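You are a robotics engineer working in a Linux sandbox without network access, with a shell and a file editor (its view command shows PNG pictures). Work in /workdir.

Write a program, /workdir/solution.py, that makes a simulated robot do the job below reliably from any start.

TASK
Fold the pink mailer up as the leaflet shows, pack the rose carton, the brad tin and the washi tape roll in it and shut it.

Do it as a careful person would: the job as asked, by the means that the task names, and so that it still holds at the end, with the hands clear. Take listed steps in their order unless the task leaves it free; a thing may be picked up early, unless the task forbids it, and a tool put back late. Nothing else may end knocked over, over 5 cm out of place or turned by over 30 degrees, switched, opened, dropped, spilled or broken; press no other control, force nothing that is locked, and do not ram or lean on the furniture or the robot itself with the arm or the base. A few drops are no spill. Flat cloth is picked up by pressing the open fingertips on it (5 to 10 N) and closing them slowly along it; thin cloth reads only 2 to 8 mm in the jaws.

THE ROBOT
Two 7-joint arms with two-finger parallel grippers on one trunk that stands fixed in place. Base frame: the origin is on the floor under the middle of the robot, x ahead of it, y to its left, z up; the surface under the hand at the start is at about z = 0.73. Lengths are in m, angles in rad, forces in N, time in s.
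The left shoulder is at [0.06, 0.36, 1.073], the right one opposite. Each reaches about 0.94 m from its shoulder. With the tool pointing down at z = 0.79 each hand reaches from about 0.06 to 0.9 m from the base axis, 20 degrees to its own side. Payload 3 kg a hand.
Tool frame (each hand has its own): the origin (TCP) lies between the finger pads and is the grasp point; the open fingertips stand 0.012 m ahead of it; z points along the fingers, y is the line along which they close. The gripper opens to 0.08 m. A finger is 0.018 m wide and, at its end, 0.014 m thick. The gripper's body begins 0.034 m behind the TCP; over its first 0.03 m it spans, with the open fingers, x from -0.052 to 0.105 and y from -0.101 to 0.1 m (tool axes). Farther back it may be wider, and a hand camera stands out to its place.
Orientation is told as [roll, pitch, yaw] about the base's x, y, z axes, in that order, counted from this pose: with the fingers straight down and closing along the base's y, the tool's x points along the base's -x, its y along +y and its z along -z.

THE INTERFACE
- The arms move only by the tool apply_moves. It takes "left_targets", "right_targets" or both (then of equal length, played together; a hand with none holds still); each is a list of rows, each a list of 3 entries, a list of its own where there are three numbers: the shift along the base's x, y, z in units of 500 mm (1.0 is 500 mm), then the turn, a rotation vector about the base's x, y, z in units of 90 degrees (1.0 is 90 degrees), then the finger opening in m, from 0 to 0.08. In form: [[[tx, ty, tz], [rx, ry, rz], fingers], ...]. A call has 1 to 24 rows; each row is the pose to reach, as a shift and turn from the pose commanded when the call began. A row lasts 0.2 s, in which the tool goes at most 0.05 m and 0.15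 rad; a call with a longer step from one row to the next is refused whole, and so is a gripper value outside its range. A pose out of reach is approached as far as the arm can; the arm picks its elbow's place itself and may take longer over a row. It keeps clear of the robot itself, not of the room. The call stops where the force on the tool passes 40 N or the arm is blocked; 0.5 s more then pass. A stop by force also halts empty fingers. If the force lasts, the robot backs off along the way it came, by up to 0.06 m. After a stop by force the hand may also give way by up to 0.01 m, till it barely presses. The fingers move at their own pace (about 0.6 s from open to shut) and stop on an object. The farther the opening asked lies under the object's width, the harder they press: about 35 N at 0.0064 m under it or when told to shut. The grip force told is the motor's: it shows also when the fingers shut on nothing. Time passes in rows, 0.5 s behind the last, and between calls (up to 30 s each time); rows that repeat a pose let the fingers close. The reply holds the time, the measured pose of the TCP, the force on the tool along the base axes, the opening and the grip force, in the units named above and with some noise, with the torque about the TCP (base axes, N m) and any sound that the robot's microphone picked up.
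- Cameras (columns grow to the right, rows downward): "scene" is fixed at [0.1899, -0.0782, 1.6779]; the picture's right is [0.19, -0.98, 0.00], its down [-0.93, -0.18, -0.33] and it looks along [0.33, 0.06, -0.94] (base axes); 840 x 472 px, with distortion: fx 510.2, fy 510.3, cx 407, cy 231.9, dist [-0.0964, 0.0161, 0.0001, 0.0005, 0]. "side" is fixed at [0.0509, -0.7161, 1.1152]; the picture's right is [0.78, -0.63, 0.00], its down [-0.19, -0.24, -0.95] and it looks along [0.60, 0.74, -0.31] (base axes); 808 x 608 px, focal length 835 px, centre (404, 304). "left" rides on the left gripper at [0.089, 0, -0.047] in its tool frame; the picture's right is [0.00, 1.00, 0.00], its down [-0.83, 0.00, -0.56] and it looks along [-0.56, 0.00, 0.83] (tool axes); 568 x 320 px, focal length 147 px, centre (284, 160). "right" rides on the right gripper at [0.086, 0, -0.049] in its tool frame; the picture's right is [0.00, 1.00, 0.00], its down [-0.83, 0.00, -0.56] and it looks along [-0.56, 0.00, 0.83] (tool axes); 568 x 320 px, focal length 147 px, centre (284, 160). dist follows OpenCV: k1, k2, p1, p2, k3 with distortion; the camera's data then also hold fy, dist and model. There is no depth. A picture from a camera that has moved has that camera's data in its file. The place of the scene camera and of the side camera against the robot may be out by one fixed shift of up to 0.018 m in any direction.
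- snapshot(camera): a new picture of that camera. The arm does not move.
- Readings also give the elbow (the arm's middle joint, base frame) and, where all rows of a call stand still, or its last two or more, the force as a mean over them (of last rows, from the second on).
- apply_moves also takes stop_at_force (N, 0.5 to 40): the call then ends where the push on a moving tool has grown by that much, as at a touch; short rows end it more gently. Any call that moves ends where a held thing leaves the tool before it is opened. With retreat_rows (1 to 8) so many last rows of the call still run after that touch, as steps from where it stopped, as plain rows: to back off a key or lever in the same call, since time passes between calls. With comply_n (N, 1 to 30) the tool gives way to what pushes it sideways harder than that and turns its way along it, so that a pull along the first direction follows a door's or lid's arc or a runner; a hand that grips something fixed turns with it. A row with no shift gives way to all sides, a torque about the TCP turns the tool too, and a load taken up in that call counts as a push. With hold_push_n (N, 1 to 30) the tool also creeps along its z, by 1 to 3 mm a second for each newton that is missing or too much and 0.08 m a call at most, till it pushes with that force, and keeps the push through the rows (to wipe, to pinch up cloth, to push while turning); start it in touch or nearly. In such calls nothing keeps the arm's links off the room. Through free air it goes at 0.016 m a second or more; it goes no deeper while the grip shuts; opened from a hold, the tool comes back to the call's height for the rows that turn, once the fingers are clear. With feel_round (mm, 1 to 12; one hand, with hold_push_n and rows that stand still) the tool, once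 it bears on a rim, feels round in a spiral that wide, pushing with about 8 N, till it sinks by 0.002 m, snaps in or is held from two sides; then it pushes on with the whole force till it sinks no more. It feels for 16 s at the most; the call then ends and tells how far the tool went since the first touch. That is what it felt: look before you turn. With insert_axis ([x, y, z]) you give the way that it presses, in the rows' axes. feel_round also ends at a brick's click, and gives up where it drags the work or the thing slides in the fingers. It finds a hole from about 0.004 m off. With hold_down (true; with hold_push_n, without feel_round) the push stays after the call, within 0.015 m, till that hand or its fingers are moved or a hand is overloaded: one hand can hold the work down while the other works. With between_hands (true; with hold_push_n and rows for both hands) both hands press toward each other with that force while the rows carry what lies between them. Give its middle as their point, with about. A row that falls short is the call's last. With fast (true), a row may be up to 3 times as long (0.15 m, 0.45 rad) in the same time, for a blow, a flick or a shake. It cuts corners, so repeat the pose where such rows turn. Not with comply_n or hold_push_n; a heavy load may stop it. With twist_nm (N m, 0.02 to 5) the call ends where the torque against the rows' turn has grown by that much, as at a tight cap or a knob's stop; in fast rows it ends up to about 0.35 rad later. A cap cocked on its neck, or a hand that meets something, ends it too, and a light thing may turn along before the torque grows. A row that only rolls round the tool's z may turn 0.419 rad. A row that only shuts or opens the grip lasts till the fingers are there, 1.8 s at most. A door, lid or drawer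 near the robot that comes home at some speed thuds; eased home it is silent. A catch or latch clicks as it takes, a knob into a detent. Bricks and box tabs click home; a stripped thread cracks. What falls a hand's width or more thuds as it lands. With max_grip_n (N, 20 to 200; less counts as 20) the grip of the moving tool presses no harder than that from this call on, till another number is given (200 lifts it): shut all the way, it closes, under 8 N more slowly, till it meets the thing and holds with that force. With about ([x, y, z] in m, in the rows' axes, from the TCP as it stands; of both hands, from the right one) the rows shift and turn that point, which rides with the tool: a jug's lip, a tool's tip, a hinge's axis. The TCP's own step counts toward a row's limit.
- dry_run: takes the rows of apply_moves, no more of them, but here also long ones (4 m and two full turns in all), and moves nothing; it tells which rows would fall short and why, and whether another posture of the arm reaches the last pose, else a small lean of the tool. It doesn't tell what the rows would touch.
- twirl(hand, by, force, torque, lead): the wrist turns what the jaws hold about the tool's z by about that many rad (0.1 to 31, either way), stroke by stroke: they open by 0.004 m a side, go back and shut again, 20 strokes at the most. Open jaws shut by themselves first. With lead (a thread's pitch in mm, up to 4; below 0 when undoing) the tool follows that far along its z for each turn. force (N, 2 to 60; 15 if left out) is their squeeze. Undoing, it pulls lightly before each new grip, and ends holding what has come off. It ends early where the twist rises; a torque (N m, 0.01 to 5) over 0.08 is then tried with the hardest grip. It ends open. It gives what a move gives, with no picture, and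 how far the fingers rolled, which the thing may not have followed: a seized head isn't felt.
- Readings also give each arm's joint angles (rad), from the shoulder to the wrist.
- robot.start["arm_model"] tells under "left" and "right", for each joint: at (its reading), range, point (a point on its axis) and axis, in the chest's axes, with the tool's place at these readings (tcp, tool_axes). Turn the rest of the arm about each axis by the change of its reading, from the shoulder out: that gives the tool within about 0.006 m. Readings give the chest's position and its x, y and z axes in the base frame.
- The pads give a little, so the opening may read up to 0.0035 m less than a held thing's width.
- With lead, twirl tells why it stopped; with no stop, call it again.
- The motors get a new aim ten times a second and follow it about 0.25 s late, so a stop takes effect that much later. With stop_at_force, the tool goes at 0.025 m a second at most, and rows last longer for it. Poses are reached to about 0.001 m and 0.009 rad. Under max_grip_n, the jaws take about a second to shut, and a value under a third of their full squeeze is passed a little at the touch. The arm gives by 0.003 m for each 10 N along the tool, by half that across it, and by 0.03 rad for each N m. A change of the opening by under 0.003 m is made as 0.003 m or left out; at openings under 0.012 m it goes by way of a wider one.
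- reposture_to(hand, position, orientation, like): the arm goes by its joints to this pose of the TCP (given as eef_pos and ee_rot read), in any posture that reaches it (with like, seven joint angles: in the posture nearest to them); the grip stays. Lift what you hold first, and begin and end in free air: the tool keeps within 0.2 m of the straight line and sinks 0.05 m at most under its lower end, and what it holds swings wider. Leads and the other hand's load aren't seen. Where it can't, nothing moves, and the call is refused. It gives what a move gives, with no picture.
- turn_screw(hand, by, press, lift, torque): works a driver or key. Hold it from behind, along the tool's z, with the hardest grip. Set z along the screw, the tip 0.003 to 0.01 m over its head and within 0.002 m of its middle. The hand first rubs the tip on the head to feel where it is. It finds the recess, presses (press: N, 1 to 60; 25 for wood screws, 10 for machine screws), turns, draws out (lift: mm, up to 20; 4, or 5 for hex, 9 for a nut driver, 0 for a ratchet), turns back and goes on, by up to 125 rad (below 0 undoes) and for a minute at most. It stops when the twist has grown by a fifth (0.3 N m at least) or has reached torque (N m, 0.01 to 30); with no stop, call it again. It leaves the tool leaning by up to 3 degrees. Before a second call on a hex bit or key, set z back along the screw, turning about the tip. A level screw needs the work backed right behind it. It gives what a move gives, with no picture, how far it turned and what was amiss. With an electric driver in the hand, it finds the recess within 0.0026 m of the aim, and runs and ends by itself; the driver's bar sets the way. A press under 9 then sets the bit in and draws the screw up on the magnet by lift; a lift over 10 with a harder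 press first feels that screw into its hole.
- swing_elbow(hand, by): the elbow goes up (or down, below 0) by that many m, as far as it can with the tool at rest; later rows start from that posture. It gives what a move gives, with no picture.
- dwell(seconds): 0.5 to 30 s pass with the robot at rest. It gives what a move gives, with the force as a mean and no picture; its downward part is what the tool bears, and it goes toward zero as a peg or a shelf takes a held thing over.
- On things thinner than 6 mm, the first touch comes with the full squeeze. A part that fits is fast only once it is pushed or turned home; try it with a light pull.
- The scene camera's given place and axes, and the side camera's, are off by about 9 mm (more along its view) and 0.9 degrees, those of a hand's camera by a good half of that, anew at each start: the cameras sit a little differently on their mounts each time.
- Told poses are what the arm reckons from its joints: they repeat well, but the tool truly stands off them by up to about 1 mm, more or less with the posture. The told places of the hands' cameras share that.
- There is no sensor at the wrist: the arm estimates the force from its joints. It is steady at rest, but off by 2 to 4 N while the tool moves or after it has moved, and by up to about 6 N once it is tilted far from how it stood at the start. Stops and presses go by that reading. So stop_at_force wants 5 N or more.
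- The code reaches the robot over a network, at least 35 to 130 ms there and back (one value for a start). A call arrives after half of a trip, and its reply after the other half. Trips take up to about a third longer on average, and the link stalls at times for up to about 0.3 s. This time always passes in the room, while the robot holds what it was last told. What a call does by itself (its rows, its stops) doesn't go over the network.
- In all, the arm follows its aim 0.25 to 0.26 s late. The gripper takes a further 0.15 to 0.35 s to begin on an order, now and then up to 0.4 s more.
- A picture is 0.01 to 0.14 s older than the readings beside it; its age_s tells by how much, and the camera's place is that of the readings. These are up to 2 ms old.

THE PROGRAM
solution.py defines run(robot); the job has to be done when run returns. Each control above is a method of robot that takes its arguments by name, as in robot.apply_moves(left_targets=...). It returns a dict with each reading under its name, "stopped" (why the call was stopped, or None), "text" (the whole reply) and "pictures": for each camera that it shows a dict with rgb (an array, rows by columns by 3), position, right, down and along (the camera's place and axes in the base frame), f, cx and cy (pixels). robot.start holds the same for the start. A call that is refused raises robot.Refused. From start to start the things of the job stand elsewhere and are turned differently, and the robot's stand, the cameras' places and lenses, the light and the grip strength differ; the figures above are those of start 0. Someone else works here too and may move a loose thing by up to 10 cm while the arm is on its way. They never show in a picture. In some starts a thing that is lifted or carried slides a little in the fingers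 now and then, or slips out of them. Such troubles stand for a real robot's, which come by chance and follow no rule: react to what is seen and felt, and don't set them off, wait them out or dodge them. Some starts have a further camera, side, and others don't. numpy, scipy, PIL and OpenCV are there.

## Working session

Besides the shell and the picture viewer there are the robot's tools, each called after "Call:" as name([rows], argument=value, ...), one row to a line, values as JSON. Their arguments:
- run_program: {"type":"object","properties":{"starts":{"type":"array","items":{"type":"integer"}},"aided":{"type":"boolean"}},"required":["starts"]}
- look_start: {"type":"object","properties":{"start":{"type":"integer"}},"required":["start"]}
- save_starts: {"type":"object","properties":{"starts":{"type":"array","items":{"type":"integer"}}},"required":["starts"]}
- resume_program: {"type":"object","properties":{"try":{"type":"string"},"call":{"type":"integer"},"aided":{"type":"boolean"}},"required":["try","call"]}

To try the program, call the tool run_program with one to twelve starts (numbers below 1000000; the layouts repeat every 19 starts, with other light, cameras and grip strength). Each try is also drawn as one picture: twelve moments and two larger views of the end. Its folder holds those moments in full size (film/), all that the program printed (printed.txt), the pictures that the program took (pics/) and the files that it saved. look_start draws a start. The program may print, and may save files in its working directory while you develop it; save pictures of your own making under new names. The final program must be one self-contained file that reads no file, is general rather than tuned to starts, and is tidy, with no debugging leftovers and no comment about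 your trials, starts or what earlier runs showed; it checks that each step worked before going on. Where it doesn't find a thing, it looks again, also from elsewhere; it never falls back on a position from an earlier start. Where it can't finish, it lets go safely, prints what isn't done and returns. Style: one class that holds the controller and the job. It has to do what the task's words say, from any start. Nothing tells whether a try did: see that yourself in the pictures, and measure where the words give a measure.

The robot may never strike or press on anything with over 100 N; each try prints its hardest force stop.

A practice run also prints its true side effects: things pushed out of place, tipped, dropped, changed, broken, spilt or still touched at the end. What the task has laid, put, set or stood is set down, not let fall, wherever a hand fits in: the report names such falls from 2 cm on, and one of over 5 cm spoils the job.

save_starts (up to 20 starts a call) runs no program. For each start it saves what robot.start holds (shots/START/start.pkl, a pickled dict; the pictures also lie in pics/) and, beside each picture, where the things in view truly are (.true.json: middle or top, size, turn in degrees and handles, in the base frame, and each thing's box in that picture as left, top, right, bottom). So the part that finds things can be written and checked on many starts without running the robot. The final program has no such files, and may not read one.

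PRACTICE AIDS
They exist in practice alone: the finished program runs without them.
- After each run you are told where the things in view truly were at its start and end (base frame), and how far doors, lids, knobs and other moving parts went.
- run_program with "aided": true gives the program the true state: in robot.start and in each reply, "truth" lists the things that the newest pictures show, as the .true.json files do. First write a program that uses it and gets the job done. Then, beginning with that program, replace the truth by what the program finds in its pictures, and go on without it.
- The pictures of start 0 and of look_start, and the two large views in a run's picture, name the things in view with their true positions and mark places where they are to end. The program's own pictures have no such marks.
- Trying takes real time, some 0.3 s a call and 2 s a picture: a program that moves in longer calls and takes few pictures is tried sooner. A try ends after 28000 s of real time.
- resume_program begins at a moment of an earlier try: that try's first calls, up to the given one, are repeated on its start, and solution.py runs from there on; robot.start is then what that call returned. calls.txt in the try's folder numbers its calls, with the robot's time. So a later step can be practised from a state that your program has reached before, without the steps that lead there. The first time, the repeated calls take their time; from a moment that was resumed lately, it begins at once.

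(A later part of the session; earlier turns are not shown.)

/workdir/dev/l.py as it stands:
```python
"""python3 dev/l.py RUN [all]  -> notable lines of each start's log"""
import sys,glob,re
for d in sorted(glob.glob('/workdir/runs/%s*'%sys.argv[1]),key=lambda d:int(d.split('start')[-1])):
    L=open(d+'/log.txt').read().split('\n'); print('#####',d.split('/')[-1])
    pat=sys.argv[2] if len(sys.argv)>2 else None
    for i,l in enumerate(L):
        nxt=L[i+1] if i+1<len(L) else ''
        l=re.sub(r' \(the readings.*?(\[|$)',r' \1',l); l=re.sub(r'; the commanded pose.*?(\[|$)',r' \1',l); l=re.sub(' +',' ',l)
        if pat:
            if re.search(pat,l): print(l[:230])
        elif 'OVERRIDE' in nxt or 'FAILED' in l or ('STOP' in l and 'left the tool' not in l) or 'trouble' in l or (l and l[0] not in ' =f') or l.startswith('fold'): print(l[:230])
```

```bash
cd /workdir; cat src/6_shut.py src/7_run.py
```

```text
    # ------------------------------------------------------------------ packing

    def in_box(self, place):
        return (rz(-self.box[2]) @ (vec(*place[:2], 0) - vec(*self.box[:2], 0)))[:2]

    def inside(self, place):
        return bool(np.all(np.abs(self.in_box(place)) < (66, 42)))

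    def packing_spot(self):
        """Well forward on the table, since the hands will reach far behind the lid."""
        return vec(*self.free_spot((465, -60), 70, 185, 225, 260, nearest=465), self.box[2] + wrap(-90 - self.box[2]))

    def set_out(self):
        """Whether the mailer stands free, and clear of the things that are still to be taken."""
        return not self.holder and self.lies_at(self.packing_spot(), 35, 25, 12)

    def overlook(self, place, height, size):
        """Look for the things from nearly straight above a place."""
        eye = place[0], place[1] + .3 * height, height
        self.swing_to('left', touching(eye, rz(-90) @ DOWN, (89, 0, -47), 80), 35)
        self.spot_things(place, size)

    def find_thing(self, name):
        """Look for a thing on and beyond the board, in the mailer and all round it, unless it has been seen lately."""
        places = [] if self.board is None else [self.board, self.board + (0, 140)]
        places += [self.box[:2] + offset for offset in ((0, 0), (0, 190), (130, 300), (-90, 300), (0, 430), (-110, 60))]
        for place in places:
            if name not in self.things:
                self.overlook(place, 300, 400)
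        if name not in self.things:
            raise RuntimeError(f'the {name} was not found')

    def choose_grip(self, name):
        """A frame at a thing, with its X along a line on which the fingers have room to close, and the width there."""
        def room(grip):
            reach = (rz(self.box[2] + grip[0]) @ vec(grip[1] / 2 + 16, 0, 0))[:2]
            fingers = place[:2] - reach, place[:2] + reach
            others = [other[:2] for key, other in self.things.items() if key != name]
            return min(0, *[np.linalg.norm(finger - other) - 38 for finger in fingers for other in others],
                       *[(np.abs(self.in_box(finger)) - (102, 72)).max() for finger in fingers])

        place, (length, width) = self.things[name], THINGS[name]
        if length == width:
            grips = [(turn, width) for turn in (0, -45, 45, -80, -100)]
        else:
            grips = [(wrap(place[2] + turn - self.box[2] + 53, 180) - 53, size)
                     for turn, size in ((90, width), (0, length))]
        turn, size = grips[0] if self.inside(place) else max(grips, key=room)
        return vec(*place[:2], self.box[2] + turn), size

    def holding(self, name, place, floor, opening=0):
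        """The pose in which the hand holds a thing that stands at this place and height."""
        offset, tilt = STOWING[name]['grip']
        return touching((place[0], place[1] + offset, floor + 11.5), rx(tilt) @ rz(90) @ DOWN, (0, 0, 12), opening)

    def pick_up(self, name):
        """Take a thing lightly by its upper half. Tells the pose in which it was taken, and the width that is held."""
        def above(height, room=18):
            frame, size = self.choose_grip(name)
            return self.world(self.holding(name, (0, 0), self.things[name][3] + height, size + room), box=frame)

        within = self.inside(self.things[name])
        self.swing_to('left', above(90), 25)
        for _ in range(0 if within else 4):
            hover, expected = above(55), self.things.pop(name)
            self.move({'left': [hover]})
            self.spot_things(expected, 280)
            if name not in self.things or not self.set_out():
                raise RuntimeError(f'the {name} is no longer where it was')
            if np.linalg.norm(above(55)[0] - hover[0]) < 15:
                break
        near, grasp = (above(height, 8 if within else 18) for height in (50 if within else 16, 0))
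        width = self.choose_grip(name)[1]
        del self.things[name]
        self.move({'left': [near]}, step=25)
        if self.lower('left', grasp) > 3:
            raise RuntimeError(f'the fingers did not get down beside the {name}')
        self.move({'left': jaws(grasp, 0, 0)}, max_grip_n=20)
        if abs(self.measured('left')[2] - width) > 6:
            raise RuntimeError(f'the jaws did not close on the {name}')
        return jaws(grasp, 0)[0], width

    def lane(self, name, grasp):
        """Low poses from where a thing was taken to the box's left wall, which keep the hand off the open lid."""
        x, y = self.in_box(grasp[0])
        if x > -160 and y < 200:
            return [shifted(grasp, z=28)]
        outward = rz(self.box[2]) @ vec(min(-235 - x, 0), 0, 28)
        return [shifted(grasp, z=28), shifted(grasp, *outward)] + [
            self.world(self.holding(name, (side, STOWING[name]['over'][1]), 34)) for side in (-235, -150)]

    def set_down(self, name, grasp):
        """Carry the thing low to the box, lift it over the wall into the free part, and slide it to its place."""
        over, goal, expected = STOWING[name]['over'], STOWING[name]['goal'], self.box.copy()
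        self.move({'left': self.lane(name, grasp)}, step=25)
        self.lift('left', 100 - self.aim['left'][0][2], step=25)
        self.go('left', [self.holding(name, over, 78)], step=25)
        self.look()
        if not self.lies_at(expected, 15, 15, 10):
            raise RuntimeError('the mailer has been moved')
        self.go('left', [self.holding(name, over, floor) for floor in (78, 32)], step=20)
        high = self.lower('left', self.world(self.holding(name, over, 5)))
        if high > 9 or self.measured('left')[2] < 30:
            raise RuntimeError(f'the {name} did not get down into the box')
        slide = (over, 5.5), (goal, 5), (goal, 3.7)
        self.go('left', [self.holding(name, place, high + floor) for place, floor in slide], step=4)

    def aside(self, grasp):
        """A pose beside a grasp, across the line of the jaws and away from whatever stands nearest."""
        offset = min((grasp[0][:2] - other[:2] for other in (self.box, *self.things.values())), key=np.linalg.norm)
        across = np.cross(grasp[1][:, 1], vec(0, 0, 1))
        return shifted(grasp, *(25 * np.sign(across[:2] @ offset) * across))

    def stow(self, name):
        """Put a thing into the box, or back where it was if it does not go in.

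        A carton that only leaves room for a grip on its ends is just set aside, to be taken again by its sides."""
        def release(room):
            self.laden = False
            loose = jaws(self.aim['left'], width + room)[0]
            self.move({'left': [loose] * 3 + [shifted(loose, z=85)]}, step=20)
            self.move({'left': jaws(self.aim['left'], 0, 0, 0)}, max_grip_n=200)

        def put_by(way, pose):
            self.move({'left': way + [shifted(pose, z=12)]}, step=25)
            self.lower('left', shifted(pose, z=-BOARD))
            release(8)

        grasp, width = self.pick_up(name)
        self.laden = True
        if width > THINGS[name][1]:
            put_by([shifted(grasp, z=12)], self.aside(grasp))
            return
        try:
            self.set_down(name, grasp)
        except RuntimeError:
            if self.measured('left')[2] > 30:
                way = [self.aim['left']] + self.lane(name, grasp)[::-1]
                put_by([shifted(pose, z=100 - pose[0][2]) for pose in way], grasp)
            raise
        release(4)
        if name == 'rose carton':
            self.go('left', [self.holding(name, (22, 26), floor) for floor in (50, 3.5)], step=20)
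            self.go('left', [self.holding(name, (-4.5, 26), 3.5)], step=5)
            self.go('left', [self.holding(name, (6, 26), floor) for floor in (3.5, 90)], step=30)

    def stowed(self, name):
        """Whether a thing was seen in the box, at its place or where no grip could bring it nearer."""
        if name not in self.things or not self.inside(self.things[name]):
            return False
        place = self.in_box(self.things[name])
        return abs(place[0]) > 26 or name != 'rose carton' and np.linalg.norm(place - STOWING[name]['goal']) < 9

    def pack(self, name):
        """Put a thing into the box, and see that it is there."""
        self.find_thing(name)
        if self.set_out() and not self.stowed(name):
            self.stow(name)
            self.overlook(self.box, 230, 200)
            self.look()
        if self.stowed(name):
            self.packed.add(name)

    # ------------------------------------------------------------------ shutting

    @staticmethod
    def on_lid(angle, pose):
        """A pose given from the middle of the lid's crease, with y along the lid and z off its inner face."""
        axes, shift = panel_frames({'back': 90.5, 'lid': angle - .5})['lid']
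        return axes @ (pose[0] + vec(0, 104.4, CARD / 2)) + shift, axes @ pose[1], pose[2]

    def fold_wings(self):
        """Squeeze both wings flat against the lid so that they stay square. Each hand holds the lid for the other."""
        def by_wing(angle, opening=0):
            return vec(72, 0, 0) + ry(-angle) @ vec(31, 62, 0), ry(-angle) @ rz(-58) @ rx(90), opening

        def over_wing(x, z, opening):
            return touching((x, 62, z), rz(-66) @ rx(90), (-8.7, opening / 2, 11.7), opening)

        def at_edge(angle, gap=0):
            return over_wing(73.5 + 42 * cos(angle) + gap, 42 * sin(angle) - interp(angle, (47, 90), (5, 10)), 46)

        def go(side, lid, poses, **options):
            self.go(SIDES[side], [self.on_lid(lid, pose) for pose in poses], side, **options)

        def take_wing(side, lid):
            grip = self.on_lid(lid, by_wing(wings[side], 50))
            self.swing_to(SIDES[side], self.world(drawn_back(grip, 70), side), 25)
            self.go(SIDES[side], [grip], side, step=20)
            self.pinch(SIDES[side], grip, side)

        def flatten_wing(side):
            name, first = f'{SIDES[side]} wing', 35 if wings[side] < 75 else 88
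            if wings[side] < 75:
                bending = [by_wing(a) for a in sweep(wings[side], 75, 9) + [62, 49, 36]]
                leaving = jaws(by_wing(36), 15, 25, 25) + [drawn_back(by_wing(36, 25), 36), at_edge(35, 22)]
                go(side, -35, bending + leaving, step=20, turn_step=4.6)
                self.folds[name] = 35
            else:
                self.swing_to(SIDES[side], self.world(self.on_lid(-35, at_edge(first, 70)), side))
                go(side, -35, [at_edge(first, 22)], step=20)
            go(side, -35, [at_edge(first, 3)] + [at_edge(a) for a in [first] + sweep(first, 94, 7)], step=8)
            squeeze = (62, 30, 40), (54, 26, 32), (46, 20, 24), (42, 14, 17), (42, 8, 10)
            go(side, -35, [over_wing(*place) for place in squeeze] + jaws(over_wing(42, 6.5, 8), 0, 0, 0), step=5)
            if self.measured(SIDES[side])[2] < 4.3 or self.measured(SIDES[-side])[2] < 1.5:
                raise RuntimeError(f'the {name} is not squeezed against the lid')
            self.folds[name] = 97

        wings = {side: self.folds[f'{hand} wing'] * (self.folds[f'{hand} wing'] > 12) for side, hand in SIDES.items()}
        keeper = -1 if wings[-1] < 75 else 1
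        take_wing(keeper, max(self.folds['lid'], -40))
        for lid in (-12, -35):
            go(keeper, lid, [by_wing(wings[keeper])])
        if wings[-keeper] < 75:
            take_wing(-keeper, -35)
        flatten_wing(-keeper)
        flatten_wing(keeper)
        away = [over_wing(42, opening - 3, opening) for opening in (20, 30, 42, 56)]
        away += [over_wing(x, 53, 56) for x in (100, 160)]
        self.move({hand: [self.world(self.on_lid(-35, pose), side) for pose in away] for side, hand in SIDES.items()},
                  step=14)
        self.folds['lid'] = -35
        self.stand_back(*HANDS)
        self.look('lid', 'tuck', *WINGS)

    @staticmethod
    def on_wall(height, x=79):
        """The pose in which both fingertips lie on top of a side wall, clear of the wing that passes inside it."""
        return touching((x, -17, height), ry(78) @ DOWN, (-8.7, 0, 11.7), 38)

    def pin_box(self, post):
        """Send the right hand to its post, and let the left one hold the box down."""
        self.swing_to('right', self.world(post))
        self.swing_to('left', self.world(self.on_wall(110, 140), -1), 40)
        self.look()
        self.pin_down('left', self.on_wall(56), 15, -1)

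    def unpin_box(self):
        self.go('left', [self.on_wall(58)], -1, step=4)
        self.go('left', [self.on_wall(62, 110)], -1, step=10)
        self.go('left', [self.on_wall(130, 160)], -1)

    def reopen_lid(self):
        """Push a half shut lid back by the end of its tuck, since the tuck only bends against the lid's spring."""
        def by_end(lid, gap=0):
            out, up = chain_end(LID_CHAIN[1:], (90 - lid, -self.folds['tuck']), 0, 18)
            return touching((35, 51.5 - out - gap, LID_CHAIN[0] + up), rz(-90) @ DOWN, (9, 0, 12), 0)

        first = self.folds['lid']
        self.pin_box(shifted(by_end(first, 20), z=80))
        self.go('right', [by_end(first, 20)] + [by_end(lid) for lid in [first] + sweep(first, -30, 5)], step=20)
        self.go('right', [by_end(-15), by_end(0, 20), shifted(by_end(0, 20), z=50)], step=20)
        self.unpin_box()
        self.folds['lid'] = -5
        self.stand_back(*HANDS)
        self.look('lid', 'tuck', *WINGS)

    def crease_tuck(self):
        """Bend the tuck so far that it stays half way, and no farther: its spring is what keeps the lid shut."""
        def by_tuck(lid, tuck, opening=0):
            return self.on_lid(lid, (vec(0, 99.6, 0) + rx(tuck) @ vec(0, 38, 0), rx(tuck + 90), opening))

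        lid, tuck = self.folds['lid'], self.folds['tuck']
        grip, rest = by_tuck(lid, tuck, 50), by_tuck(-22, 54, 30)
        self.pin_box(drawn_back(grip, 50))
        self.go('right', [grip], step=20)
        self.pinch('right', grip)
        bending = [by_tuck(interp(a, (tuck, 100), (lid, -47)), a) for a in sweep(tuck, 100, 8)]
        easing = [by_tuck(interp(a, (54, 100), (-5, -47)), a) for a in sweep(100, 54, 8)] + [by_tuck(-13, 54)]
        self.go('right', bending + easing + jaws(rest, 0, 15, 30, 30) + [drawn_back(rest, 50)], step=25)
        self.unpin_box()
        self.folds.update(lid=-25, tuck=50)
        self.stand_back(*HANDS)
        self.look('lid', 'tuck', *WINGS)

    def shut_lid(self):
        """With the box pinned, swing the lid over, pinch the tuck in behind the front wall and press the lid home."""
        def shoving(lid, along=0, gap=0, x=-45):
            axes = rx(90 + interp(lid, (-32, 0, 46), (-8, -38, -86)))
            point = x, along + interp(lid, (-32, 0), (94, 84)), -1.5 - gap
            return self.on_lid(lid, touching(point, axes, (0, 14, 12), 0))

        def astride(lid, opening, slant, along=68):
            return self.on_lid(lid, touching((-45, along, -1.5), rx(90 + slant), (0, -opening / 2, 12), opening))

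        def wedging(lid, tuck):
            span = vec(31.6 + 29 * cos(tuck) + 1.5 * sin(tuck), 29 * sin(tuck) - 1.5 * cos(tuck) + 1.5)
            return astride(lid, np.hypot(*span), -np.degrees(np.arctan2(*span)))

        def tuck_in():
            self.pin_box(shifted(shoving(lid, 8, 10, 120), z=60))
            self.go('right', [shoving(lid, 8, 10, 105), shoving(lid, 8, 10), shoving(lid, 0, 8)], step=30)
            self.go('right', [shoving(angle) for angle in [lid] + sweep(lid, 46, 5.3)])
            self.go('right', [astride(46, 0, -92, 70), astride(46, 30, -94, 69), astride(46, 58, -92),
                              astride(46, 60, -82), wedging(46, 36)])
            self.go('right', [wedging(interp(a, (38, 114), (46, 54)), a) for a in [38] + sweep(38, 114, 5)])
            self.go('right', [wedging(a, interp(a, (65, 70), (114, 108))) for a in sweep(54, 70, 1.8)])
            self.go('right', [astride(71, 44, -44), astride(72, 50, -56), astride(74, 50, -72), astride(75, 50, -84)])
            self.unpin_box()
            self.go('right', [astride(76, 48, -96), astride(78, 30, -98), astride(80, 12, -96)])

        lid = self.folds['lid']
        if lid < 60:
            tuck_in()
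        else:
            self.swing_to('right', self.world(shifted(astride(60, 12, -96), z=60)))
            self.go('right', [astride(angle, 12, -96) for angle in sweep(52, 80, 4)])
        self.go('right', [astride(84, 12, -93), shifted(astride(90, 12, -90), z=4)])
        self.press_down('right', self.force('right')[2] + 14, 20, step=2)
        self.lid_home = self.measured('right')[0][2] - self.world(astride(90, 12, -90))[0][2] < 2.5
        self.let_up('right')
        self.folds.update({'lid': 90, 'tuck': 89})
        self.stand_back(*HANDS)
        self.look('lid', 'tuck', *WINGS)

    # ------------------------------------------------------------------ the job

    def let_go(self):
        """Take the load off both hands, open them and draw them away from the mailer."""
        if self.pressing:
            self.relax(self.pressing)
        self.holder, self.pressing, self.laden = None, None, False
        for hand in sorted(HANDS, key=lambda hand: hand == self.anchor):
            pose = drawn_back(self.measured(hand), 3)[:2] + (min(self.measured(hand)[2] + 36, 80),)
            with suppress(RuntimeError):
                self.move({hand: jaws(pose, self.aim[hand][2])}, leeway=100)
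                self.move({hand: [pose] * 4 + [drawn_back(pose, 50)]}, step=10, leeway=100, max_grip_n=200)

    def recover(self):
        """Let go, and measure the mailer afresh, from other places if need be."""
        self.let_go()
        self.things = {}
        creased = {name for name, angle in self.folds.items() if abs(angle) > 3} | {'front', 'back', 'lid'}
        for turn in (0, 50, -50):
            with suppress(RuntimeError):
                self.stand_back(*HANDS)
                if turn:
                    self.move({hand: [self.vantage(hand, (480, self.box[1]), 150, 270, turn)] for hand in HANDS})
                self.look(*(name for name in self.folds if name in creased and not self.fixed(name)), stray=32)
                for side, name in SIDES.items():
                    if self.folds[f'{name} outer'] > 78:
                        self.note_latch(side)
                self.stand_back(*HANDS)
                return
        raise RuntimeError('the mailer is no longer found')

    def steps(self):
        """The job in its order: whether each step is seen to be done, its purpose, and the call that does it."""
        def bent(least, *names):
            return all(self.folds[name] > least for name in names)

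        ears = {side: (f'{name} front ear', f'{name} back ear') for side, name in SIDES.items()}
        side_up = {side: bent(30, f'{name} outer') for side, name in SIDES.items()}
        walls_up = any(bent(30, ear) for ear in ears[-1] + ears[1])
        yield bent(25, 'front') or self.lies_at(self.blank_spot('front'), 15, 10, 7), 'turn the blank', self.turn_blank
        yield walls_up or bent(60, 'front'), 'raise the front wall', self.raise_front
        yield walls_up or bent(60, 'back'), 'raise the back wall', self.raise_back
        for side in (1, -1):
            done = side_up[side] or side in self.swept and bent(55, *ears[side])
            yield done, f'fold the {SIDES[side]} ears in', self.fold_ears, side
        for side in (-1, 1):
            yield side_up[side], f'raise the {SIDES[side]} wall', self.raise_side, side
        for side in (1, -1):
            yield side in self.locked, f'roll the {SIDES[side]} wall in', self.roll_side_in, side
        closing = any(bent(20, name) for name in ('lid', *WINGS))
        yield closing or self.set_out(), 'set the box out', self.put_back, self.packing_spot(), -1
        for name in THINGS:
            yield name in self.packed, f'pack the {name}', self.pack, name
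        yield bent(60, 'lid') or not bent(15, 'lid'), 'open the lid again', self.reopen_lid
        yield bent(60, 'lid') or bent(80, *WINGS), 'fold the wings', self.fold_wings
        yield bent(60, 'lid') or bent(38, 'tuck'), 'crease the tuck', self.crease_tuck
        yield self.lid_home and bent(76, 'lid'), 'shut the lid', self.shut_lid

    def next_step(self):
        return next((step for done, *step in self.steps() if not done), None)

    def work(self):
        """Do the first step that is not done, till none is left."""
        tries = Counter()
        for what, step, *arguments in iter(self.next_step, None):
            tries[what] += 1
            if tries[what] > ATTEMPTS:
                raise RuntimeError(f'could not {what}')
            try:
                step(*arguments)
            except RuntimeError as trouble:
                print(f'While trying to {what}: {trouble}')
                self.recover()
        if min(self.folds[name] for name in WINGS) < 30:
            raise RuntimeError('a wing of the lid has stayed outside the box')

    def run(self):
        try:
            self.find_blank()
            self.work()
        except RuntimeError as trouble:
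            print(f'Not done: {trouble}')
            self.let_go()
        else:
            print('The mailer is folded, packed and shut.')


def run(robot):
    MailerPacker(robot).run()
```

```bash
cd /workdir; diff src_v8/6_shut.py src/6_shut.py; diff src_v8/5_fold.py src/5_fold.py; diff src_v8/7_run.py src/7_run.py; cat dev/x_wedge.py
```

```text
172,173c172,173
<     def fold_flaps(self):
<         """Crease the tuck so that it stays springy, and squeeze both wings flat so that they stay square."""
---
>     def fold_wings(self):
>         """Squeeze both wings flat against the lid so that they stay square. Each hand holds the lid for the other."""
177,179d176
<         def by_tuck(angle, opening=0):
<             return vec(20, 99.6, 0) + rx(angle) @ vec(0, 38, 0), rx(angle + 90), opening
< 
189,192d185
<         def together(paths, **options):
<             self.move({SIDES[side]: [self.world(self.on_lid(*pair), side) for pair in path]
<                        for side, path in paths.items()}, **options)
< 
199,209d191
<         def crease_tuck(side):
<             go(-side, -15, [by_wing(wings[-side])])
<             self.swing_to(SIDES[side], self.world(self.on_lid(-15, drawn_back(by_tuck(0, 40), 60)), side))
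<             go(side, -15, [by_tuck(0, 40)], step=20)
<             self.pinch(SIDES[side], self.on_lid(-15, by_tuck(0, 40)), side)
<             bends = [(interp(a, (0, 84), (-15, -40)), a) for a in sweep(0, 84, 8) + [70, 56, 42]]
<             together({-side: [(lid, by_wing(wings[-side])) for lid, _ in bends],
<                       side: [(lid, by_tuck(a)) for lid, a in bends]})
<             self.folds['tuck'], clear = 38, drawn_back(by_tuck(42, 25), 40)
<             go(side, bends[-1][0], jaws(by_tuck(42), 15, 25, 25) + [clear, shifted(clear, x=100)], step=25)
< 
230,232c212,213
<         if self.folds['tuck'] < 20:
<             crease_tuck(-keeper)
<         go(keeper, -35, [by_wing(wings[keeper])])
---
>         for lid in (-12, -35):
>             go(keeper, lid, [by_wing(wings[keeper])])
237,239c218,221
<         away = [(-35, over_wing(42, opening - 3, opening)) for opening in (20, 30, 42, 56)]
<         away += [(-35, over_wing(100, 53, 56)), (-35, over_wing(160, 53, 56))]
<         together(dict.fromkeys(SIDES, away), step=14)
---
>         away = [over_wing(42, opening - 3, opening) for opening in (20, 30, 42, 56)]
>         away += [over_wing(x, 53, 56) for x in (100, 160)]
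>         self.move({hand: [self.world(self.on_lid(-35, pose), side) for pose in away] for side, hand in SIDES.items()},
>                   step=14)
243a226,275
>     @staticmethod
>     def on_wall(height, x=79):
>         """The pose in which both fingertips lie on top of a side wall, clear of the wing that passes inside it."""
>         return touching((x, -17, height), ry(78) @ DOWN, (-8.7, 0, 11.7), 38)
> 
>     def pin_box(self, post):
>         """Send the right hand to its post, and let the left one hold the box down."""
>         self.swing_to('right', self.world(post))
>         self.swing_to('left', self.world(self.on_wall(110, 140), -1), 40)
>         self.look()
>         self.pin_down('left', self.on_wall(56), 15, -1)
> 
>     def unpin_box(self):
>         self.go('left', [self.on_wall(58)], -1, step=4)
>         self.go('left', [self.on_wall(62, 110)], -1, step=10)
>         self.go('left', [self.on_wall(130, 160)], -1)
> 
>     def reopen_lid(self):
>         """Push a half shut lid back by the end of its tuck, since the tuck only bends against the lid's spring."""
>         def by_end(lid, gap=0):
>             out, up = chain_end(LID_CHAIN[1:], (90 - lid, -self.folds['tuck']), 0, 18)
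>             return touching((35, 51.5 - out - gap, LID_CHAIN[0] + up), rz(-90) @ DOWN, (9, 0, 12), 0)
> 
>         first = self.folds['lid']
>         self.pin_box(shifted(by_end(first, 20), z=80))
>         self.go('right', [by_end(first, 20)] + [by_end(lid) for lid in [first] + sweep(first, -30, 5)], step=20)
>         self.go('right', [by_end(-15), by_end(0, 20), shifted(by_end(0, 20), z=50)], step=20)
>         self.unpin_box()
>         self.folds['lid'] = -5
>         self.stand_back(*HANDS)
>         self.look('lid', 'tuck', *WINGS)
> 
>     def crease_tuck(self):
>         """Bend the tuck so far that it stays half way, and no farther: its spring is what keeps the lid shut."""
>         def by_tuck(lid, tuck, opening=0):
>             return self.on_lid(lid, (vec(0, 99.6, 0) + rx(tuck) @ vec(0, 38, 0), rx(tuck + 90), opening))
> 
>         lid, tuck = self.folds['lid'], self.folds['tuck']
>         grip, rest = by_tuck(lid, tuck, 50), by_tuck(-22, 54, 30)
>         self.pin_box(drawn_back(grip, 50))
>         self.go('right', [grip], step=20)
>         self.pinch('right', grip)
>         bending = [by_tuck(interp(a, (tuck, 100), (lid, -47)), a) for a in sweep(tuck, 100, 8)]
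>         easing = [by_tuck(interp(a, (54, 100), (-5, -47)), a) for a in sweep(100, 54, 8)] + [by_tuck(-13, 54)]
>         self.go('right', bending + easing + jaws(rest, 0, 15, 30, 30) + [drawn_back(rest, 50)], step=25)
>         self.unpin_box()
>         self.folds.update(lid=-25, tuck=50)
>         self.stand_back(*HANDS)
>         self.look('lid', 'tuck', *WINGS)
> 
246,248d277
<         def pin(height, x=79):
<             return touching((x, -17, height), ry(78) @ DOWN, (-8.7, 0, 11.7), 38)
< 
262,266c291
<             half = max(lid + 2, 46)
<             self.swing_to('right', self.world(shifted(shoving(lid, 8, 10, 120), z=60)))
<             self.swing_to('left', self.world(pin(110, 140), -1), 40)
<             self.look()
<             self.pin_down('left', pin(56), 15, -1)
---
>             self.pin_box(shifted(shoving(lid, 8, 10, 120), z=60))
268,272c293,297
<             self.go('right', [shoving(angle) for angle in [lid] + sweep(lid, half, 5.3)])
<             self.go('right', [astride(half, 0, -92, 70), astride(half, 30, -94, 69), astride(half, 58, -92),
<                               astride(half, 60, -82), wedging(half, 36)])
<             self.go('right', [wedging(max(half, interp(a, (38, 116), (46, 54))), a) for a in [38] + sweep(38, 116, 5)])
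<             self.go('right', [wedging(a, interp(a, (65, 70), (116, 108))) for a in sweep(max(half, 54), 70, 1.8)])
---
>             self.go('right', [shoving(angle) for angle in [lid] + sweep(lid, 46, 5.3)])
>             self.go('right', [astride(46, 0, -92, 70), astride(46, 30, -94, 69), astride(46, 58, -92),
>                               astride(46, 60, -82), wedging(46, 36)])
>             self.go('right', [wedging(interp(a, (38, 114), (46, 54)), a) for a in [38] + sweep(38, 114, 5)])
>             self.go('right', [wedging(a, interp(a, (65, 70), (114, 108))) for a in sweep(54, 70, 1.8)])
274,275c299
<             self.go('left', [pin(58)], -1, step=4)
<             self.go('left', [pin(62, 110)], -1, step=10)
---
>             self.unpin_box()
288,289d311
<         if lid < 60:
<             self.go('left', [pin(130, 160)], -1)
292c314
<         self.look('lid', *WINGS)
---
>         self.look('lid', 'tuck', *WINGS)
409a410,412
>         if self.clicked:
>             self.lift(hand, -4, step=2)
>             self.press_down(hand, unloaded + 12, 7)
54c54,56
<         yield bent(20, 'lid') or bent(80, *WINGS), 'fold the flaps', self.fold_flaps
---
>         yield bent(60, 'lid') or not bent(15, 'lid'), 'open the lid again', self.reopen_lid
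>         yield bent(60, 'lid') or bent(80, *WINGS), 'fold the wings', self.fold_wings
>         yield bent(60, 'lid') or bent(38, 'tuck'), 'crease the tuck', self.crease_tuck
KEY160=[0.164, -0.1527, 2.0483]
_init=Dev.__init__
def _new(s,robot):
    _init(s,robot); p=robot.start['pictures']['scene']['position']
    s.variant='O' if np.allclose(p,KEY160,atol=2e-4) else DEV.get('variants','FFAAO')[int(round(abs(p[0]*1e4)))%5]; s.forced=False; print('variant',s.variant)
Dev.__init__=_new
def _fine(s,hand,poses,*a,**k):
    f=traceback.extract_stack()[-2]; go=MailerPacker.go
    if f.name=='crease_tuck' and len(poses)>12 and s.variant=='O' and not s.forced:
        n=len(poses)-12; poses=poses[:n-2]+poses[n+1:]
    if f.name=='shut_lid': s.forced=True
    if f.name=='tuck_in' and s.variant=='F' and not s.forced and ('wedging(interp' in f.line or 'wedging(a,' in f.line or 'astride(71' in f.line): return
    if f.name=='tuck_in' and 'wedging(interp' in f.line:
        for part in (poses[:7],poses[7:11],poses[11:]): go(s,hand,part,*a,**k); s.peek('wedge','scene','left')
        return
    go(s,hand,poses,*a,**k)
    if f.name in ('tuck_in','reopen_lid') and 'shoving(lid, 8' not in f.line: s.peek('%s:%d'%(f.name,f.lineno),'scene','left')
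Dev.go=_fine
_ct=Dev.crease_tuck
def _crease(s):
    _ct(s)
    if s.variant=='O' and not s.forced: s.folds['tuck']=max(s.folds['tuck'],39)
Dev.crease_tuck=_crease
```

```bash
cd /workdir; python3 dev/l.py 077 'While|STOP(?!.*left the tool)|FAILED|thud|Not done|variant' | cut -c1-220
```

```text
##### 077_start160
variant O
 #120 STOP stopped in row 8 (left hand): the force on the tool passed its limit at 40 N [raise_back:1040 prop_lid:1001 _fine:1749]
While trying to raise the back wall: stopped in row 8 (left hand): the force on the tool passed its limit at 40 N 
While trying to pack the brad tin: stopped in row 5 (left hand): the held thing left the tool 
 #626 STOP stopped in row 9 (left hand): the force on the tool passed its limit at 47 N [flatten_wing:1411 _fine:1749]
While trying to fold the wings: stopped in row 9 (left hand): the force on the tool passed its limit at 47 N 
##### 077_start161
variant A
 #104 STOP stopped in row 8 (left hand): the force on the tool passed its limit at 40 N [raise_back:1040 prop_lid:1001 _fine:1749]
While trying to raise the back wall: stopped in row 8 (left hand): the force on the tool passed its limit at 40 N 
##### 077_start162
variant O
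 #27 STOP stopped in row 13 (left hand): the force on the tool passed its limit at 47 N [turn_blank:934 feel_table:804]
While trying to turn the blank: stopped in row 13 (left hand): the force on the tool passed its limit at 47 N 
 #255 STOP stopped in row 23 (left hand): the force on the tool passed its limit at 42 N [fold_ears:1084 _fine:1749]
While trying to fold the left ears in: stopped in row 23 (left hand): the force on the tool passed its limit at 42 N 
 #581 STOP stopped in row 6 (left hand): the force on the tool passed its limit at 45 N [flatten_wing:1411 _fine:1749]
While trying to fold the wings: stopped in row 6 (left hand): the force on the tool passed its limit at 45 N 
 #612 STOP stopped in row 16 (right hand): the force on the tool passed its limit at 40 N [flatten_wing:1404 _fine:1749]
While trying to fold the wings: stopped in row 16 (right hand): the force on the tool passed its limit at 40 N 
 #729 STOP stopped in row 1 (right hand): the force on the tool passed its limit at 40 N [shut_lid:1516 press_down:287 creep:277]
While trying to shut the lid: stopped in row 1 (right hand): the force on the tool passed its limit at 40 N 
 #755 STOP stopped in row 1 (right hand): the force on the tool passed its limit at 44 N [shut_lid:1516 press_down:287 creep:277]
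While trying to shut the lid: stopped in row 1 (right hand): the force on the tool passed its limit at 44 N 
 #781 STOP stopped in row 1 (right hand): the force on the tool passed its limit at 42 N [shut_lid:1516 press_down:287 creep:277]
While trying to shut the lid: stopped in row 1 (right hand): the force on the tool passed its limit at 42 N 
 #807 STOP stopped in row 1 (right hand): the force on the tool passed its limit at 42 N [shut_lid:1516 press_down:287 creep:277]
While trying to shut the lid: stopped in row 1 (right hand): the force on the tool passed its limit at 42 N 
 #833 STOP stopped in row 1 (right hand): the force on the tool passed its limit at 43 N [shut_lid:1516 press_down:287 creep:277]
While trying to shut the lid: stopped in row 1 (right hand): the force on the tool passed its limit at 43 N 
 #858 STOP stopped in row 1 (right hand): the force on the tool passed its limit at 40 N [shut_lid:1516 press_down:287 creep:277]
While trying to shut the lid: stopped in row 1 (right hand): the force on the tool passed its limit at 40 N 
Not done: could not shut the lid
##### 077_start163
variant A
 #67 STOP stopped in row 17 (right hand): the force on the tool passed its limit at 48 N [raise_front:969 _fine:1749]
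While trying to raise the front wall: stopped in row 17 (right hand): the force on the tool passed its limit at 48 N 
##### 077_start164
variant F
 #528 STOP stopped in row 10 (left hand): the force on the tool passed its limit at 50 N [shut_lid:1511 tuck_in:1499 _fine:1749]
While trying to shut the lid: stopped in row 10 (left hand): the force on the tool passed its limit at 50 N 
##### 077_start165
variant O
##### 077_start166
variant A
##### 077_start167
variant A
 #479 STOP stopped in row 6 (left hand): the force on the tool passed its limit at 44 N [flatten_wing:1411 _fine:1749]
While trying to fold the wings: stopped in row 6 (left hand): the force on the tool passed its limit at 44 N 
##### 077_start168
variant O
##### 077_start169
variant F
 #27 STOP stopped in row 13 (right hand): the force on the tool passed its limit at 40 N [turn_blank:934 feel_table:804]
While trying to turn the blank: stopped in row 13 (right hand): the force on the tool passed its limit at 40 N 
##### 077_start170
variant F
 #301 STOP stopped in row 3 (left hand): the force on the tool passed its limit at 40 N [roll_side_in:1183 _fine:1749]
##### 077_start171
variant A
```

```bash
cd /workdir; cat src/1_geometry.py src/2_control.py
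```

```text
"""Fold the pink mailer as its leaflet shows, pack three things in it and shut it.

Lengths are in mm and angles in degrees. The world frame is the robot's base frame with z = 0 on the table.
The box frame has its origin under the middle of the mailer's floor, X to its right and Y toward its lid.
A pose is a tuple of the TCP's place, the tool's axes and the opening of the jaws.
"""
import re
from collections import Counter
from contextlib import suppress

import cv2
import numpy as np
from scipy.spatial.transform import Rotation

TABLE_HEIGHT = 0.73
ATTEMPTS = 6
CELL = 1.5
GLOW = .3
TABLE_TINT = (.005, 0, -.05)
HANDS = ('left', 'right')
CAMERAS = ('left', 'right', 'scene')
SIDES = {-1: 'left', 1: 'right'}
WINGS = ('left wing', 'right wing')
DOWN = np.diag([-1., 1., -1.])
FLIP_X, FLIP_Y = np.diag([-1., 1., 1.]), np.diag([1., -1., 1.])
interp = np.interp


def vec(*values):
    return np.array(values, float)


def sin(degrees):
    return np.sin(np.radians(degrees))


def cos(degrees):
    return np.cos(np.radians(degrees))


def about(axis, degrees):
    cross = np.array([[0, -axis[2], axis[1]], [axis[2], 0, -axis[0]], [-axis[1], axis[0], 0]])
    return np.eye(3) + sin(degrees) * cross + (1 - cos(degrees)) * cross @ cross


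def rx(degrees):
    return about((1, 0, 0), degrees)


def ry(degrees):
    return about((0, 1, 0), degrees)


def rz(degrees):
    return about((0, 0, 1), degrees)


def turn_between(start, end):
    """The rotation vector, in rad, from one orientation to another."""
    return Rotation.from_matrix(end @ start.T).as_rotvec()


def wrap(degrees, period=360):
    return (degrees + period / 2) % period - period / 2


def sweep(start, end, step):
    """Evenly spaced values after start, up to end."""
    return list(np.linspace(start, end, int(abs(end - start) / step) + 2)[1:])


def touching(point, axes, spot, opening):
    """The pose that puts a spot of the hand, given in the tool frame, on a point."""
    return vec(*point) - axes @ vec(*spot), axes, opening


def shifted(pose, x=0., y=0., z=0.):
    return pose[0] + vec(x, y, z), pose[1], pose[2]


def drawn_back(pose, distance):
    return pose[0] - distance * pose[1][:, 2], pose[1], pose[2]


def settling(pose, depth):
    """Poses that come down to a surface ever more slowly, and end so far under it."""
    return [shifted(pose, z=height) for height in [40, 22, 12, 7, 4] + sweep(4, -depth, .8)]


def jaws(pose, *openings):
    """The same pose with each of these openings."""
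    return [(pose[0], pose[1], opening) for opening in openings]


def cut_pattern():
    """Each panel of the flat blank: its parent, a point on its crease, the way it extends, and its outline."""
    def flip(outline, x, y=1):
        return [(a * x, b * y) for a, b in outline]

    ear = [(80, 54), (126.3, 54.5), (126.3, 86), (102, 101.8), (80, 101.8)]
    wing = [(72, 108), (85, 112), (97, 120), (107, 132), (115, 150), (115, 181.5), (72, 198)]
    tuck = [(68, 204), (68, 232), (62, 244), (50, 250)]
    inner = [(143, 48), (194, 46), (194, 8), (197, 8)]
    panels = {
        'floor': (None, None, None, [(-83.2, -51.5), (83.2, -51.5), (83.2, 51.5), (-83.2, 51.5)]),
        'front': ('floor', (0, -51.5), (0, -1), [(-80, -51.5), (-80, -104), (80, -104), (80, -51.5)]),
        'back': ('floor', (0, 51.5), (0, 1), [(-80, 51.5), (-80, 104.4), (80, 104.4), (80, 51.5)]),
        'lid': ('back', (0, 104.4), (0, 1), [(-72, 104.4), (-72, 204), (72, 204), (72, 104.4)]),
        'tuck': ('lid', (0, 204), (0, 1), tuck + flip(tuck, -1)[::-1]),
    }
    for side, name in SIDES.items():
        for part, parent, crease, outline in (
                ('front ear', 'front', 80, flip(ear, 1, -1)),
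                ('back ear', 'back', 80, ear),
                ('wing', 'lid', 72, wing),
                ('outer', 'floor', 83.2, [(83.2, -52), (136.2, -52), (136.2, 52), (83.2, 52)]),
                ('top', f'{name} outer', 136.2, [(136.2, -50), (143, -49), (143, 49), (136.2, 50)]),
                ('inner', f'{name} top', 143, inner + flip(inner, 1, -1)[::-1])):
            panels[f'{name} {part}'] = (parent, (side * crease, 0), (side, 0), flip(outline, side))
    return panels


PANELS = cut_pattern()
CARD, BOARD = 3., 6.
SIDE_CHAIN = (53, 6.8, 51)
LID_CHAIN = (53, 99.6, 46)
THINGS = {'rose carton': (54, 40), 'brad tin': (44, 44), 'washi tape roll': (44, 44)}
# Where each thing comes down in the box, where it is slid to, and the offset and tilt of the grip on it.
STOWING = {
    'rose carton': {'over': (-21, 14), 'goal': (-23, 20), 'grip': (-8, 8)},
    'brad tin': {'over': (22, 16), 'goal': (23, 26), 'grip': (-3, 8)},
    'washi tape roll': {'over': (4, -23), 'goal': (5, -14), 'grip': (-5, 0)},
}


def panel_frames(folds):
    """For each panel, the rotation and shift that take it from the flat blank to these fold angles."""
    frames = {'floor': (np.eye(3), np.zeros(3))}
    for name, (parent, crease, way, _) in PANELS.items():
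        if parent:
            turn, pivot = about((way[1], -way[0], 0), folds.get(name, 0)), vec(*crease, CARD / 2)
            axes, shift = frames[parent]
            frames[name] = (axes @ turn, shift + axes @ (pivot - turn @ pivot))
    return frames


def on_panel(name, folds, point):
    axes, shift = panel_frames(folds)[name]
    return axes @ vec(*point) + shift


def chain_end(lengths, angles, tilt=90, below=0., squeeze=0.):
    """Where a fingertip bears on the end of a chain of panels, as (outward, up) from the chain's first crease.

    The finger leans by tilt; its tip lies so far below the card's end and presses into it by squeeze."""
    point, heading = vec(0, CARD / 2), 0
    for length, angle in zip(lengths, angles):
        heading += angle
        point = point + length * vec(cos(heading), sin(heading))
    along, finger = vec(cos(heading), sin(heading)), max(heading, 90 - tilt)
    return point + CARD / 2 * vec(along[1], -along[0]) - below * vec(cos(finger), sin(finger)) - squeeze * along


class MailerPacker:
    """Drives both arms, keeps track of the mailer in the cameras, and does the job step by step."""

    def __init__(self, robot):
        self.robot = robot
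        self.reading = robot.start
        self.arms = robot.start['arm_model']
        self.chest = vec(*robot.start['chest position'])
        self.aim = {hand: self.measured(hand) for hand in HANDS}
        self.mounts = {camera: np.zeros(6) for camera in CAMERAS}
        self.gains = {}
        self.box = None
        self.folds = {name: 0. for name in PANELS if name != 'floor'}
        self.holder = None
        self.grip_box = None
        self.grip_angle = None
        self.anchor = None
        self.pressing = None
        self.clicked = False
        self.laden = False
        self.swept = set()
        self.locked = set()
        self.lid_home = False
        self.obstacles = None
        self.board = None
        self.things = {}
        self.packed = set()
        self.pattern, self.rim = self.sample_pattern()

    # ------------------------------------------------------------------ arm control

    def measured(self, hand):
        place = (vec(*self.reading[f'{hand}_eef_pos']) - vec(0, 0, TABLE_HEIGHT)) * 1000
        axes = Rotation.from_euler('xyz', self.reading[f'{hand}_ee_rot']).as_matrix() @ DOWN
        return place, axes, self.reading[f'{hand}_opening'] * 1000

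    def force(self, hand):
        return vec(*self.reading[f'{hand}_ft_force'])

    def relax(self, *hands):
        """Note that these hands are now told to stay where they are."""
        for hand in hands:
            self.aim[hand] = self.measured(hand)[:2] + self.aim[hand][2:]

    def world(self, pose, side=1, box=None):
        """A pose in the box frame, mirrored for the box's left side, in the world frame."""
        x, y, yaw = self.box if box is None else box
        place, axes, opening = pose
        if side < 0:
            place, axes = FLIP_X @ place, FLIP_X @ axes @ FLIP_Y
        return vec(x, y, 0) + rz(yaw) @ place, rz(yaw) @ axes, opening

    def plan_rows(self, paths, step, turn_step):
        """Cut the hands' paths into rows that are short enough."""
        rows, last = [], {hand: self.aim[hand] for hand in paths}
        for poses in zip(*paths.values()):
            goal = dict(zip(paths, poses))
            turns = {hand: turn_between(last[hand][1], goal[hand][1]) for hand in paths}
            count = max(int(max(np.linalg.norm(goal[hand][0] - last[hand][0]) / step,
                                np.degrees(np.linalg.norm(turns[hand])) / turn_step)) + 1 for hand in paths)
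            for share in np.arange(1, count + 1) / count:
                rows.append({hand: (last[hand][0] + share * (goal[hand][0] - last[hand][0]),
                                    Rotation.from_rotvec(share * turns[hand]).as_matrix() @ last[hand][1],
                                    goal[hand][2]) for hand in paths})
            last = goal
        return rows

    def move(self, paths, step=45, turn_step=8, leeway=16, **options):
        """Take one or both hands through lists of world poses. Raises where an arm is stopped or falls short."""
        rows, resumed = self.plan_rows(paths, step, turn_step), 0
        while rows:
            batch = rows[:-(-len(rows) // -(-len(rows) // 24))]
            targets = {f'{hand}_targets': [
                [((row[hand][0] - self.aim[hand][0]) / 500).tolist(),
                 (turn_between(self.aim[hand][1], row[hand][1]) / (np.pi / 2)).tolist(),
                 float(np.clip(row[hand][2], 0, 80)) / 1000] for row in batch] for hand in batch[0]}
            self.reading = self.robot.apply_moves(**targets, **options)
            self.aim.update(batch[-1])
            self.clicked |= 'click' in self.reading['text']
            stopped = self.reading['stopped']
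            if not stopped:
                rows = rows[len(batch):]
                if any(np.linalg.norm(self.measured(hand)[0] - self.aim[hand][0]) > leeway for hand in batch[0]):
                    raise RuntimeError('an arm fell short of its aim')
                continue
            wanted = dict(self.aim)
            self.relax(*HANDS)
            row = re.search(r'row (\d+)', stopped)
            rest = rows[int(row.group(1)) - 1 if row else len(batch) - 1:]
            # Card that slides out from between the pads ends a call, and so does a jolt to a hand that bears down.
            slid = 'left the tool' in stopped and not self.laden
            jolted = f'({self.pressing} hand): the force' in stopped and all(
                hand != self.pressing and np.linalg.norm(self.aim[hand][0] - rest[0][hand][0]) < 8 for hand in rest[0])
            resumed += 1 if slid else 3
            if not (slid or jolted) or resumed > 10:
                raise RuntimeError(stopped)
            if jolted:
                self.bear_down(self.pressing, self.aim[self.pressing][2])
            hands = [hand for hand in HANDS if hand != self.pressing]
            rows = self.plan_rows({hand: [r.get(hand, wanted[hand]) for r in rest] for hand in hands}, step, turn_step)

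    def go(self, hand, poses, side=1, **options):
        """Take one hand through poses in the box frame."""
        self.move({hand: [self.world(pose, side) for pose in poses]}, **options)

    def lift(self, hand, height, **options):
        self.move({hand: [shifted(self.aim[hand], z=height)]}, **options)

    def creep(self, hand, step, wanted, count):
        """Repeat a small step till the hand reads this force against it. Tells whether it does."""
        against = -step / np.linalg.norm(step)
        for _ in range(count):
            if self.force(hand) @ against < wanted:
                self.move({hand: [shifted(self.aim[hand], *step)]})
        return self.force(hand) @ against >= wanted

    def lower(self, hand, pose):
        """Go down gently to a world pose, and tell how far above it something stopped the hand."""
        with suppress(RuntimeError):
            self.move({hand: [pose]}, step=5, stop_at_force=8)
        return self.aim[hand][0][2] - pose[0][2]

    def press_down(self, hand, wanted, reach, step=1.):
        return self.creep(hand, vec(0, 0, -step), wanted, int(reach / step))

    def bear_down(self, hand, opening):
        """Let a hand push down by itself, and keep that push while the other hand works."""
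        self.pressing = hand
        self.move({hand: jaws(self.aim[hand], opening) * 7}, hold_push_n=14, hold_down=True)

    def arm_at(self, hand, joints):
        """The TCP, the tool's axes, and a point and the axis of each joint, at these joint angles."""
        model = self.arms[hand]
        turn, shift, points, axes = np.eye(3), self.chest.copy(), [], []
        for point, axis, angle in zip(np.array(model['point']), np.array(model['axis']), joints - model['at']):
            axis = axis / np.linalg.norm(axis)
            points.append(turn @ point + shift)
            axes.append(turn @ axis)
            joint = about(axis, np.degrees(angle))
            shift, turn = shift + turn @ (point - joint @ point), turn @ joint
        tool = Rotation.from_matrix(np.transpose(model['tool_axes'])).as_matrix()
        return turn @ model['tcp'] + shift, turn @ tool, np.array(points), np.array(axes)

    def elbow_swing(self, hand, joints):
        """How far the elbow is swung outward from above the line from shoulder to wrist."""
        points = self.arm_at(hand, joints)[2]
        line = (points[5] - points[0]) / np.linalg.norm(points[5] - points[0])
        up = vec(0, 0, 1) - line * line[2]
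        out = np.cross(up, line) * (1 if hand == 'left' else -1)
        return np.degrees(np.arctan2((points[3] - points[0]) @ out, (points[3] - points[0]) @ up))

    def joints_for(self, hand, place, axes, swing):
        """Joint angles for a TCP pose in the base frame, with the elbow swung out, found from a plain posture."""
        joints = vec(.1, .4, 0, 2.2, 0, .6, 0)
        first_place, first_axes = self.arm_at(hand, joints)[:2]
        first_swing, turn = self.elbow_swing(hand, joints), turn_between(first_axes, axes)
        for share in np.arange(1, 9) / 8:
            goal_place = first_place + share * (place - first_place)
            goal_axes = Rotation.from_rotvec(share * turn).as_matrix() @ first_axes
            goal_swing = first_swing + min(1, 2 * share) * (swing - first_swing)
            for _ in range(25):
                tcp, tool, points, hinges = self.arm_at(hand, joints)
                now = self.elbow_swing(hand, joints)
                error = np.r_[goal_place - tcp, .3 * turn_between(tool, goal_axes), .003 * (goal_swing - now)]
                if np.linalg.norm(error) < (3e-4 if share == 1 else 5e-3):
                    break
                slope = [30 * (self.elbow_swing(hand, joints + 1e-4 * unit) - now) for unit in np.eye(7)[:4]]
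                jacobian = np.vstack([np.cross(hinges, tcp - points).T, .3 * hinges.T, slope + [0, 0, 0]])
                change = jacobian.T @ np.linalg.solve(jacobian @ jacobian.T + 1e-4 * np.eye(7), error)
                joints = joints + change * min(1, .3 / np.abs(change).max())
        middle = np.mean(self.arms[hand]['range'][6])
        joints[6] = middle + wrap(joints[6] - middle, 2 * np.pi)
        return joints

    def swing_to(self, hand, pose, swing=45):
        """Go through free air to a world pose, with the elbow out so that the forearms keep apart."""
        place = pose[0] / 1000 + vec(0, 0, TABLE_HEIGHT)
        try:
            self.reading = self.robot.reposture_to(
                hand=hand, position=place.tolist(),
                orientation=Rotation.from_matrix(pose[1] @ DOWN).as_euler('xyz').tolist(),
                like=self.joints_for(hand, place, pose[1], swing).tolist())
        except self.robot.Refused:
            self.move({hand: [pose]}, step=30)
            return
        self.relax(hand)
        if self.reading['stopped']:
            self.relax(*HANDS)
            raise RuntimeError(self.reading['stopped'])
        self.move({hand: [pose]})
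```

```bash
cd /workdir; sed -n 1400,1413p solution.py; for s in 167; do awk '/fold the wings|fold_wings/{f=1} f' runs/077_start$s/log.txt | grep -v "LIMIT" | head -70 | cut -c1-260; done
```

```text
            name, first = f'{SIDES[side]} wing', 35 if wings[side] < 75 else 88
            if wings[side] < 75:
                bending = [by_wing(a) for a in sweep(wings[side], 75, 9) + [62, 49, 36]]
                leaving = jaws(by_wing(36), 15, 25, 25) + [drawn_back(by_wing(36, 25), 36), at_edge(35, 22)]
                go(side, -35, bending + leaving, step=20, turn_step=4.6)
                self.folds[name] = 35
            else:
                self.swing_to(SIDES[side], self.world(self.on_lid(-35, at_edge(first, 70)), side))
                go(side, -35, [at_edge(first, 22)], step=20)
            go(side, -35, [at_edge(first, 3)] + [at_edge(a) for a in [first] + sweep(first, 94, 7)], step=8)
            squeeze = (62, 30, 40), (54, 26, 32), (46, 20, 24), (42, 14, 17), (42, 8, 10)
            go(side, -35, [over_wing(*place) for place in squeeze] + jaws(over_wing(42, 6.5, 8), 0, 0, 0), step=5)
            if self.measured(SIDES[side])[2] < 4.3 or self.measured(SIDES[-side])[2] < 1.5:
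                raise RuntimeError(f'the {name} is not squeezed against the lid')
== #461 t=682 fold the wings
   #478 force [26. 20.] [flatten_wing:1409 _fine:1749]
   #479 STOP stopped in row 6 (left hand): the force on the tool passed its limit at 44 N (the readings are from after the stop); the commanded pose is now the mea [flatten_wing:1411 _fine:1749]
While trying to fold the wings: stopped in row 6 (left hand): the force on the tool passed its limit at 44 N (the readings are from after the stop); the commanded pose is now the measured one
   peek trouble #482 [ -6.3 -10.7  12. ] 0 lid -36 Lwin -5 Rwin 34 [ 1.  3. -0.] [-2.  2.  1.]
  #494 t=753 recover 0.5s q=0.72  [ 456. -276.  -74.]  moved [ -9.3 -20.7  16. ] err [ 1.  -1.6  0.5] | Lwin -1 Rwin 32 | 
== #498 t=757 fold the wings
  #525 t=828 fold_wings 2.3s q=0.66  [ 454. -275.  -74.]  moved [-3.   2.6 -0.5] err [-0.1  0.5  0.1] | lid -37 tuc 1 Lwin 92 Rwin 104 | lid -37+4 tuc 1-8 Lwin 92+5
== #525 t=828 crease the tuck
  #532 t=843 pin_box 0.3s q=0.82  [ 454. -275.  -74.]  moved [ 0.1 -0.5 -0.1] err [-0.5 -0.8 -0.3] |  | tuc 1-8
  #554 t=879 crease_tuck 2.6s q=0.67  [ 454. -273.  -74.]  moved [0.5 2.8 0.3] err [ 0.8 -2.6  0.3] | lid -28 tuc 47 Lwin 92 Rwin 104 | Ltop 95-5 Linn 84+6
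== #554 t=879 shut the lid
  #561 t=894 pin_box 0.3s q=0.77  [ 454. -273.  -74.]  moved [-0.8  2.6 -0.3] err [ 0.4 -2.6  0. ] |  | Lwin 92-5 Ltop 95-5 Linn 84+6
   peek tuck_in:1500 #572 [-0.4  2.6 -0. ] 0 lid 44 tuc 47 Lwin 102 Rwin 103 [-0.  5. 19.] [-2.  1. -0.]
   peek tuck_in:1501 #575 [-0.4  2.6 -0. ] 0 lid 44 tuc 47 Lwin 102 Rwin 103 [-1.  4. 18.] [-2.  1.  0.]
   peek wedge #578 [-0.4  2.6 -0. ] 0 lid 48 tuc 64 Lwin 104 Rwin 103 [-1.  4. 18.] [-3.  0.  0.]
   peek wedge #581 [-0.4  2.6 -0. ] 0 lid 51 tuc 81 Lwin 106 Rwin 103 [ 0.  5. 18.] [-6.  1.  1.]
   peek wedge #584 [-0.4  2.6 -0. ] 0 lid 54 tuc 108 Lwin 107 Rwin 103 [-1.  5. 18.] [-6. -0.  2.]
   peek tuck_in:1504 #587 [-0.4  2.6 -0. ] 0 lid 68 tuc 105 Lwin 119 Rwin 103 [-1.  5. 18.] [ 1. -2. 12.]
   peek tuck_in:1505 #590 [-0.4  2.6 -0. ] 0 lid 70 tuc 101 Lwin 128 Rwin 103 [-1.  7. 17.] [ 0. -1. 18.]
   peek tuck_in:1507 #596 [ 6.6  4.6 -0. ] 0 lid 82 tuc 96 Lwin 92 Rwin 103 [-0.  3. -1.] [-2.  0. -1.]
  #611 t=948 shut_lid 0.6s q=0.72  [ 462. -271.  -74.]  moved [ 7.6  4.6 -0. ] err [ 0.4 -3.2 -0.3] | Lwin 92 Rwin 103 | Lwin 92-5 Ltop 95-5 Linn 84+6
The mailer is folded, packed and shut.
```

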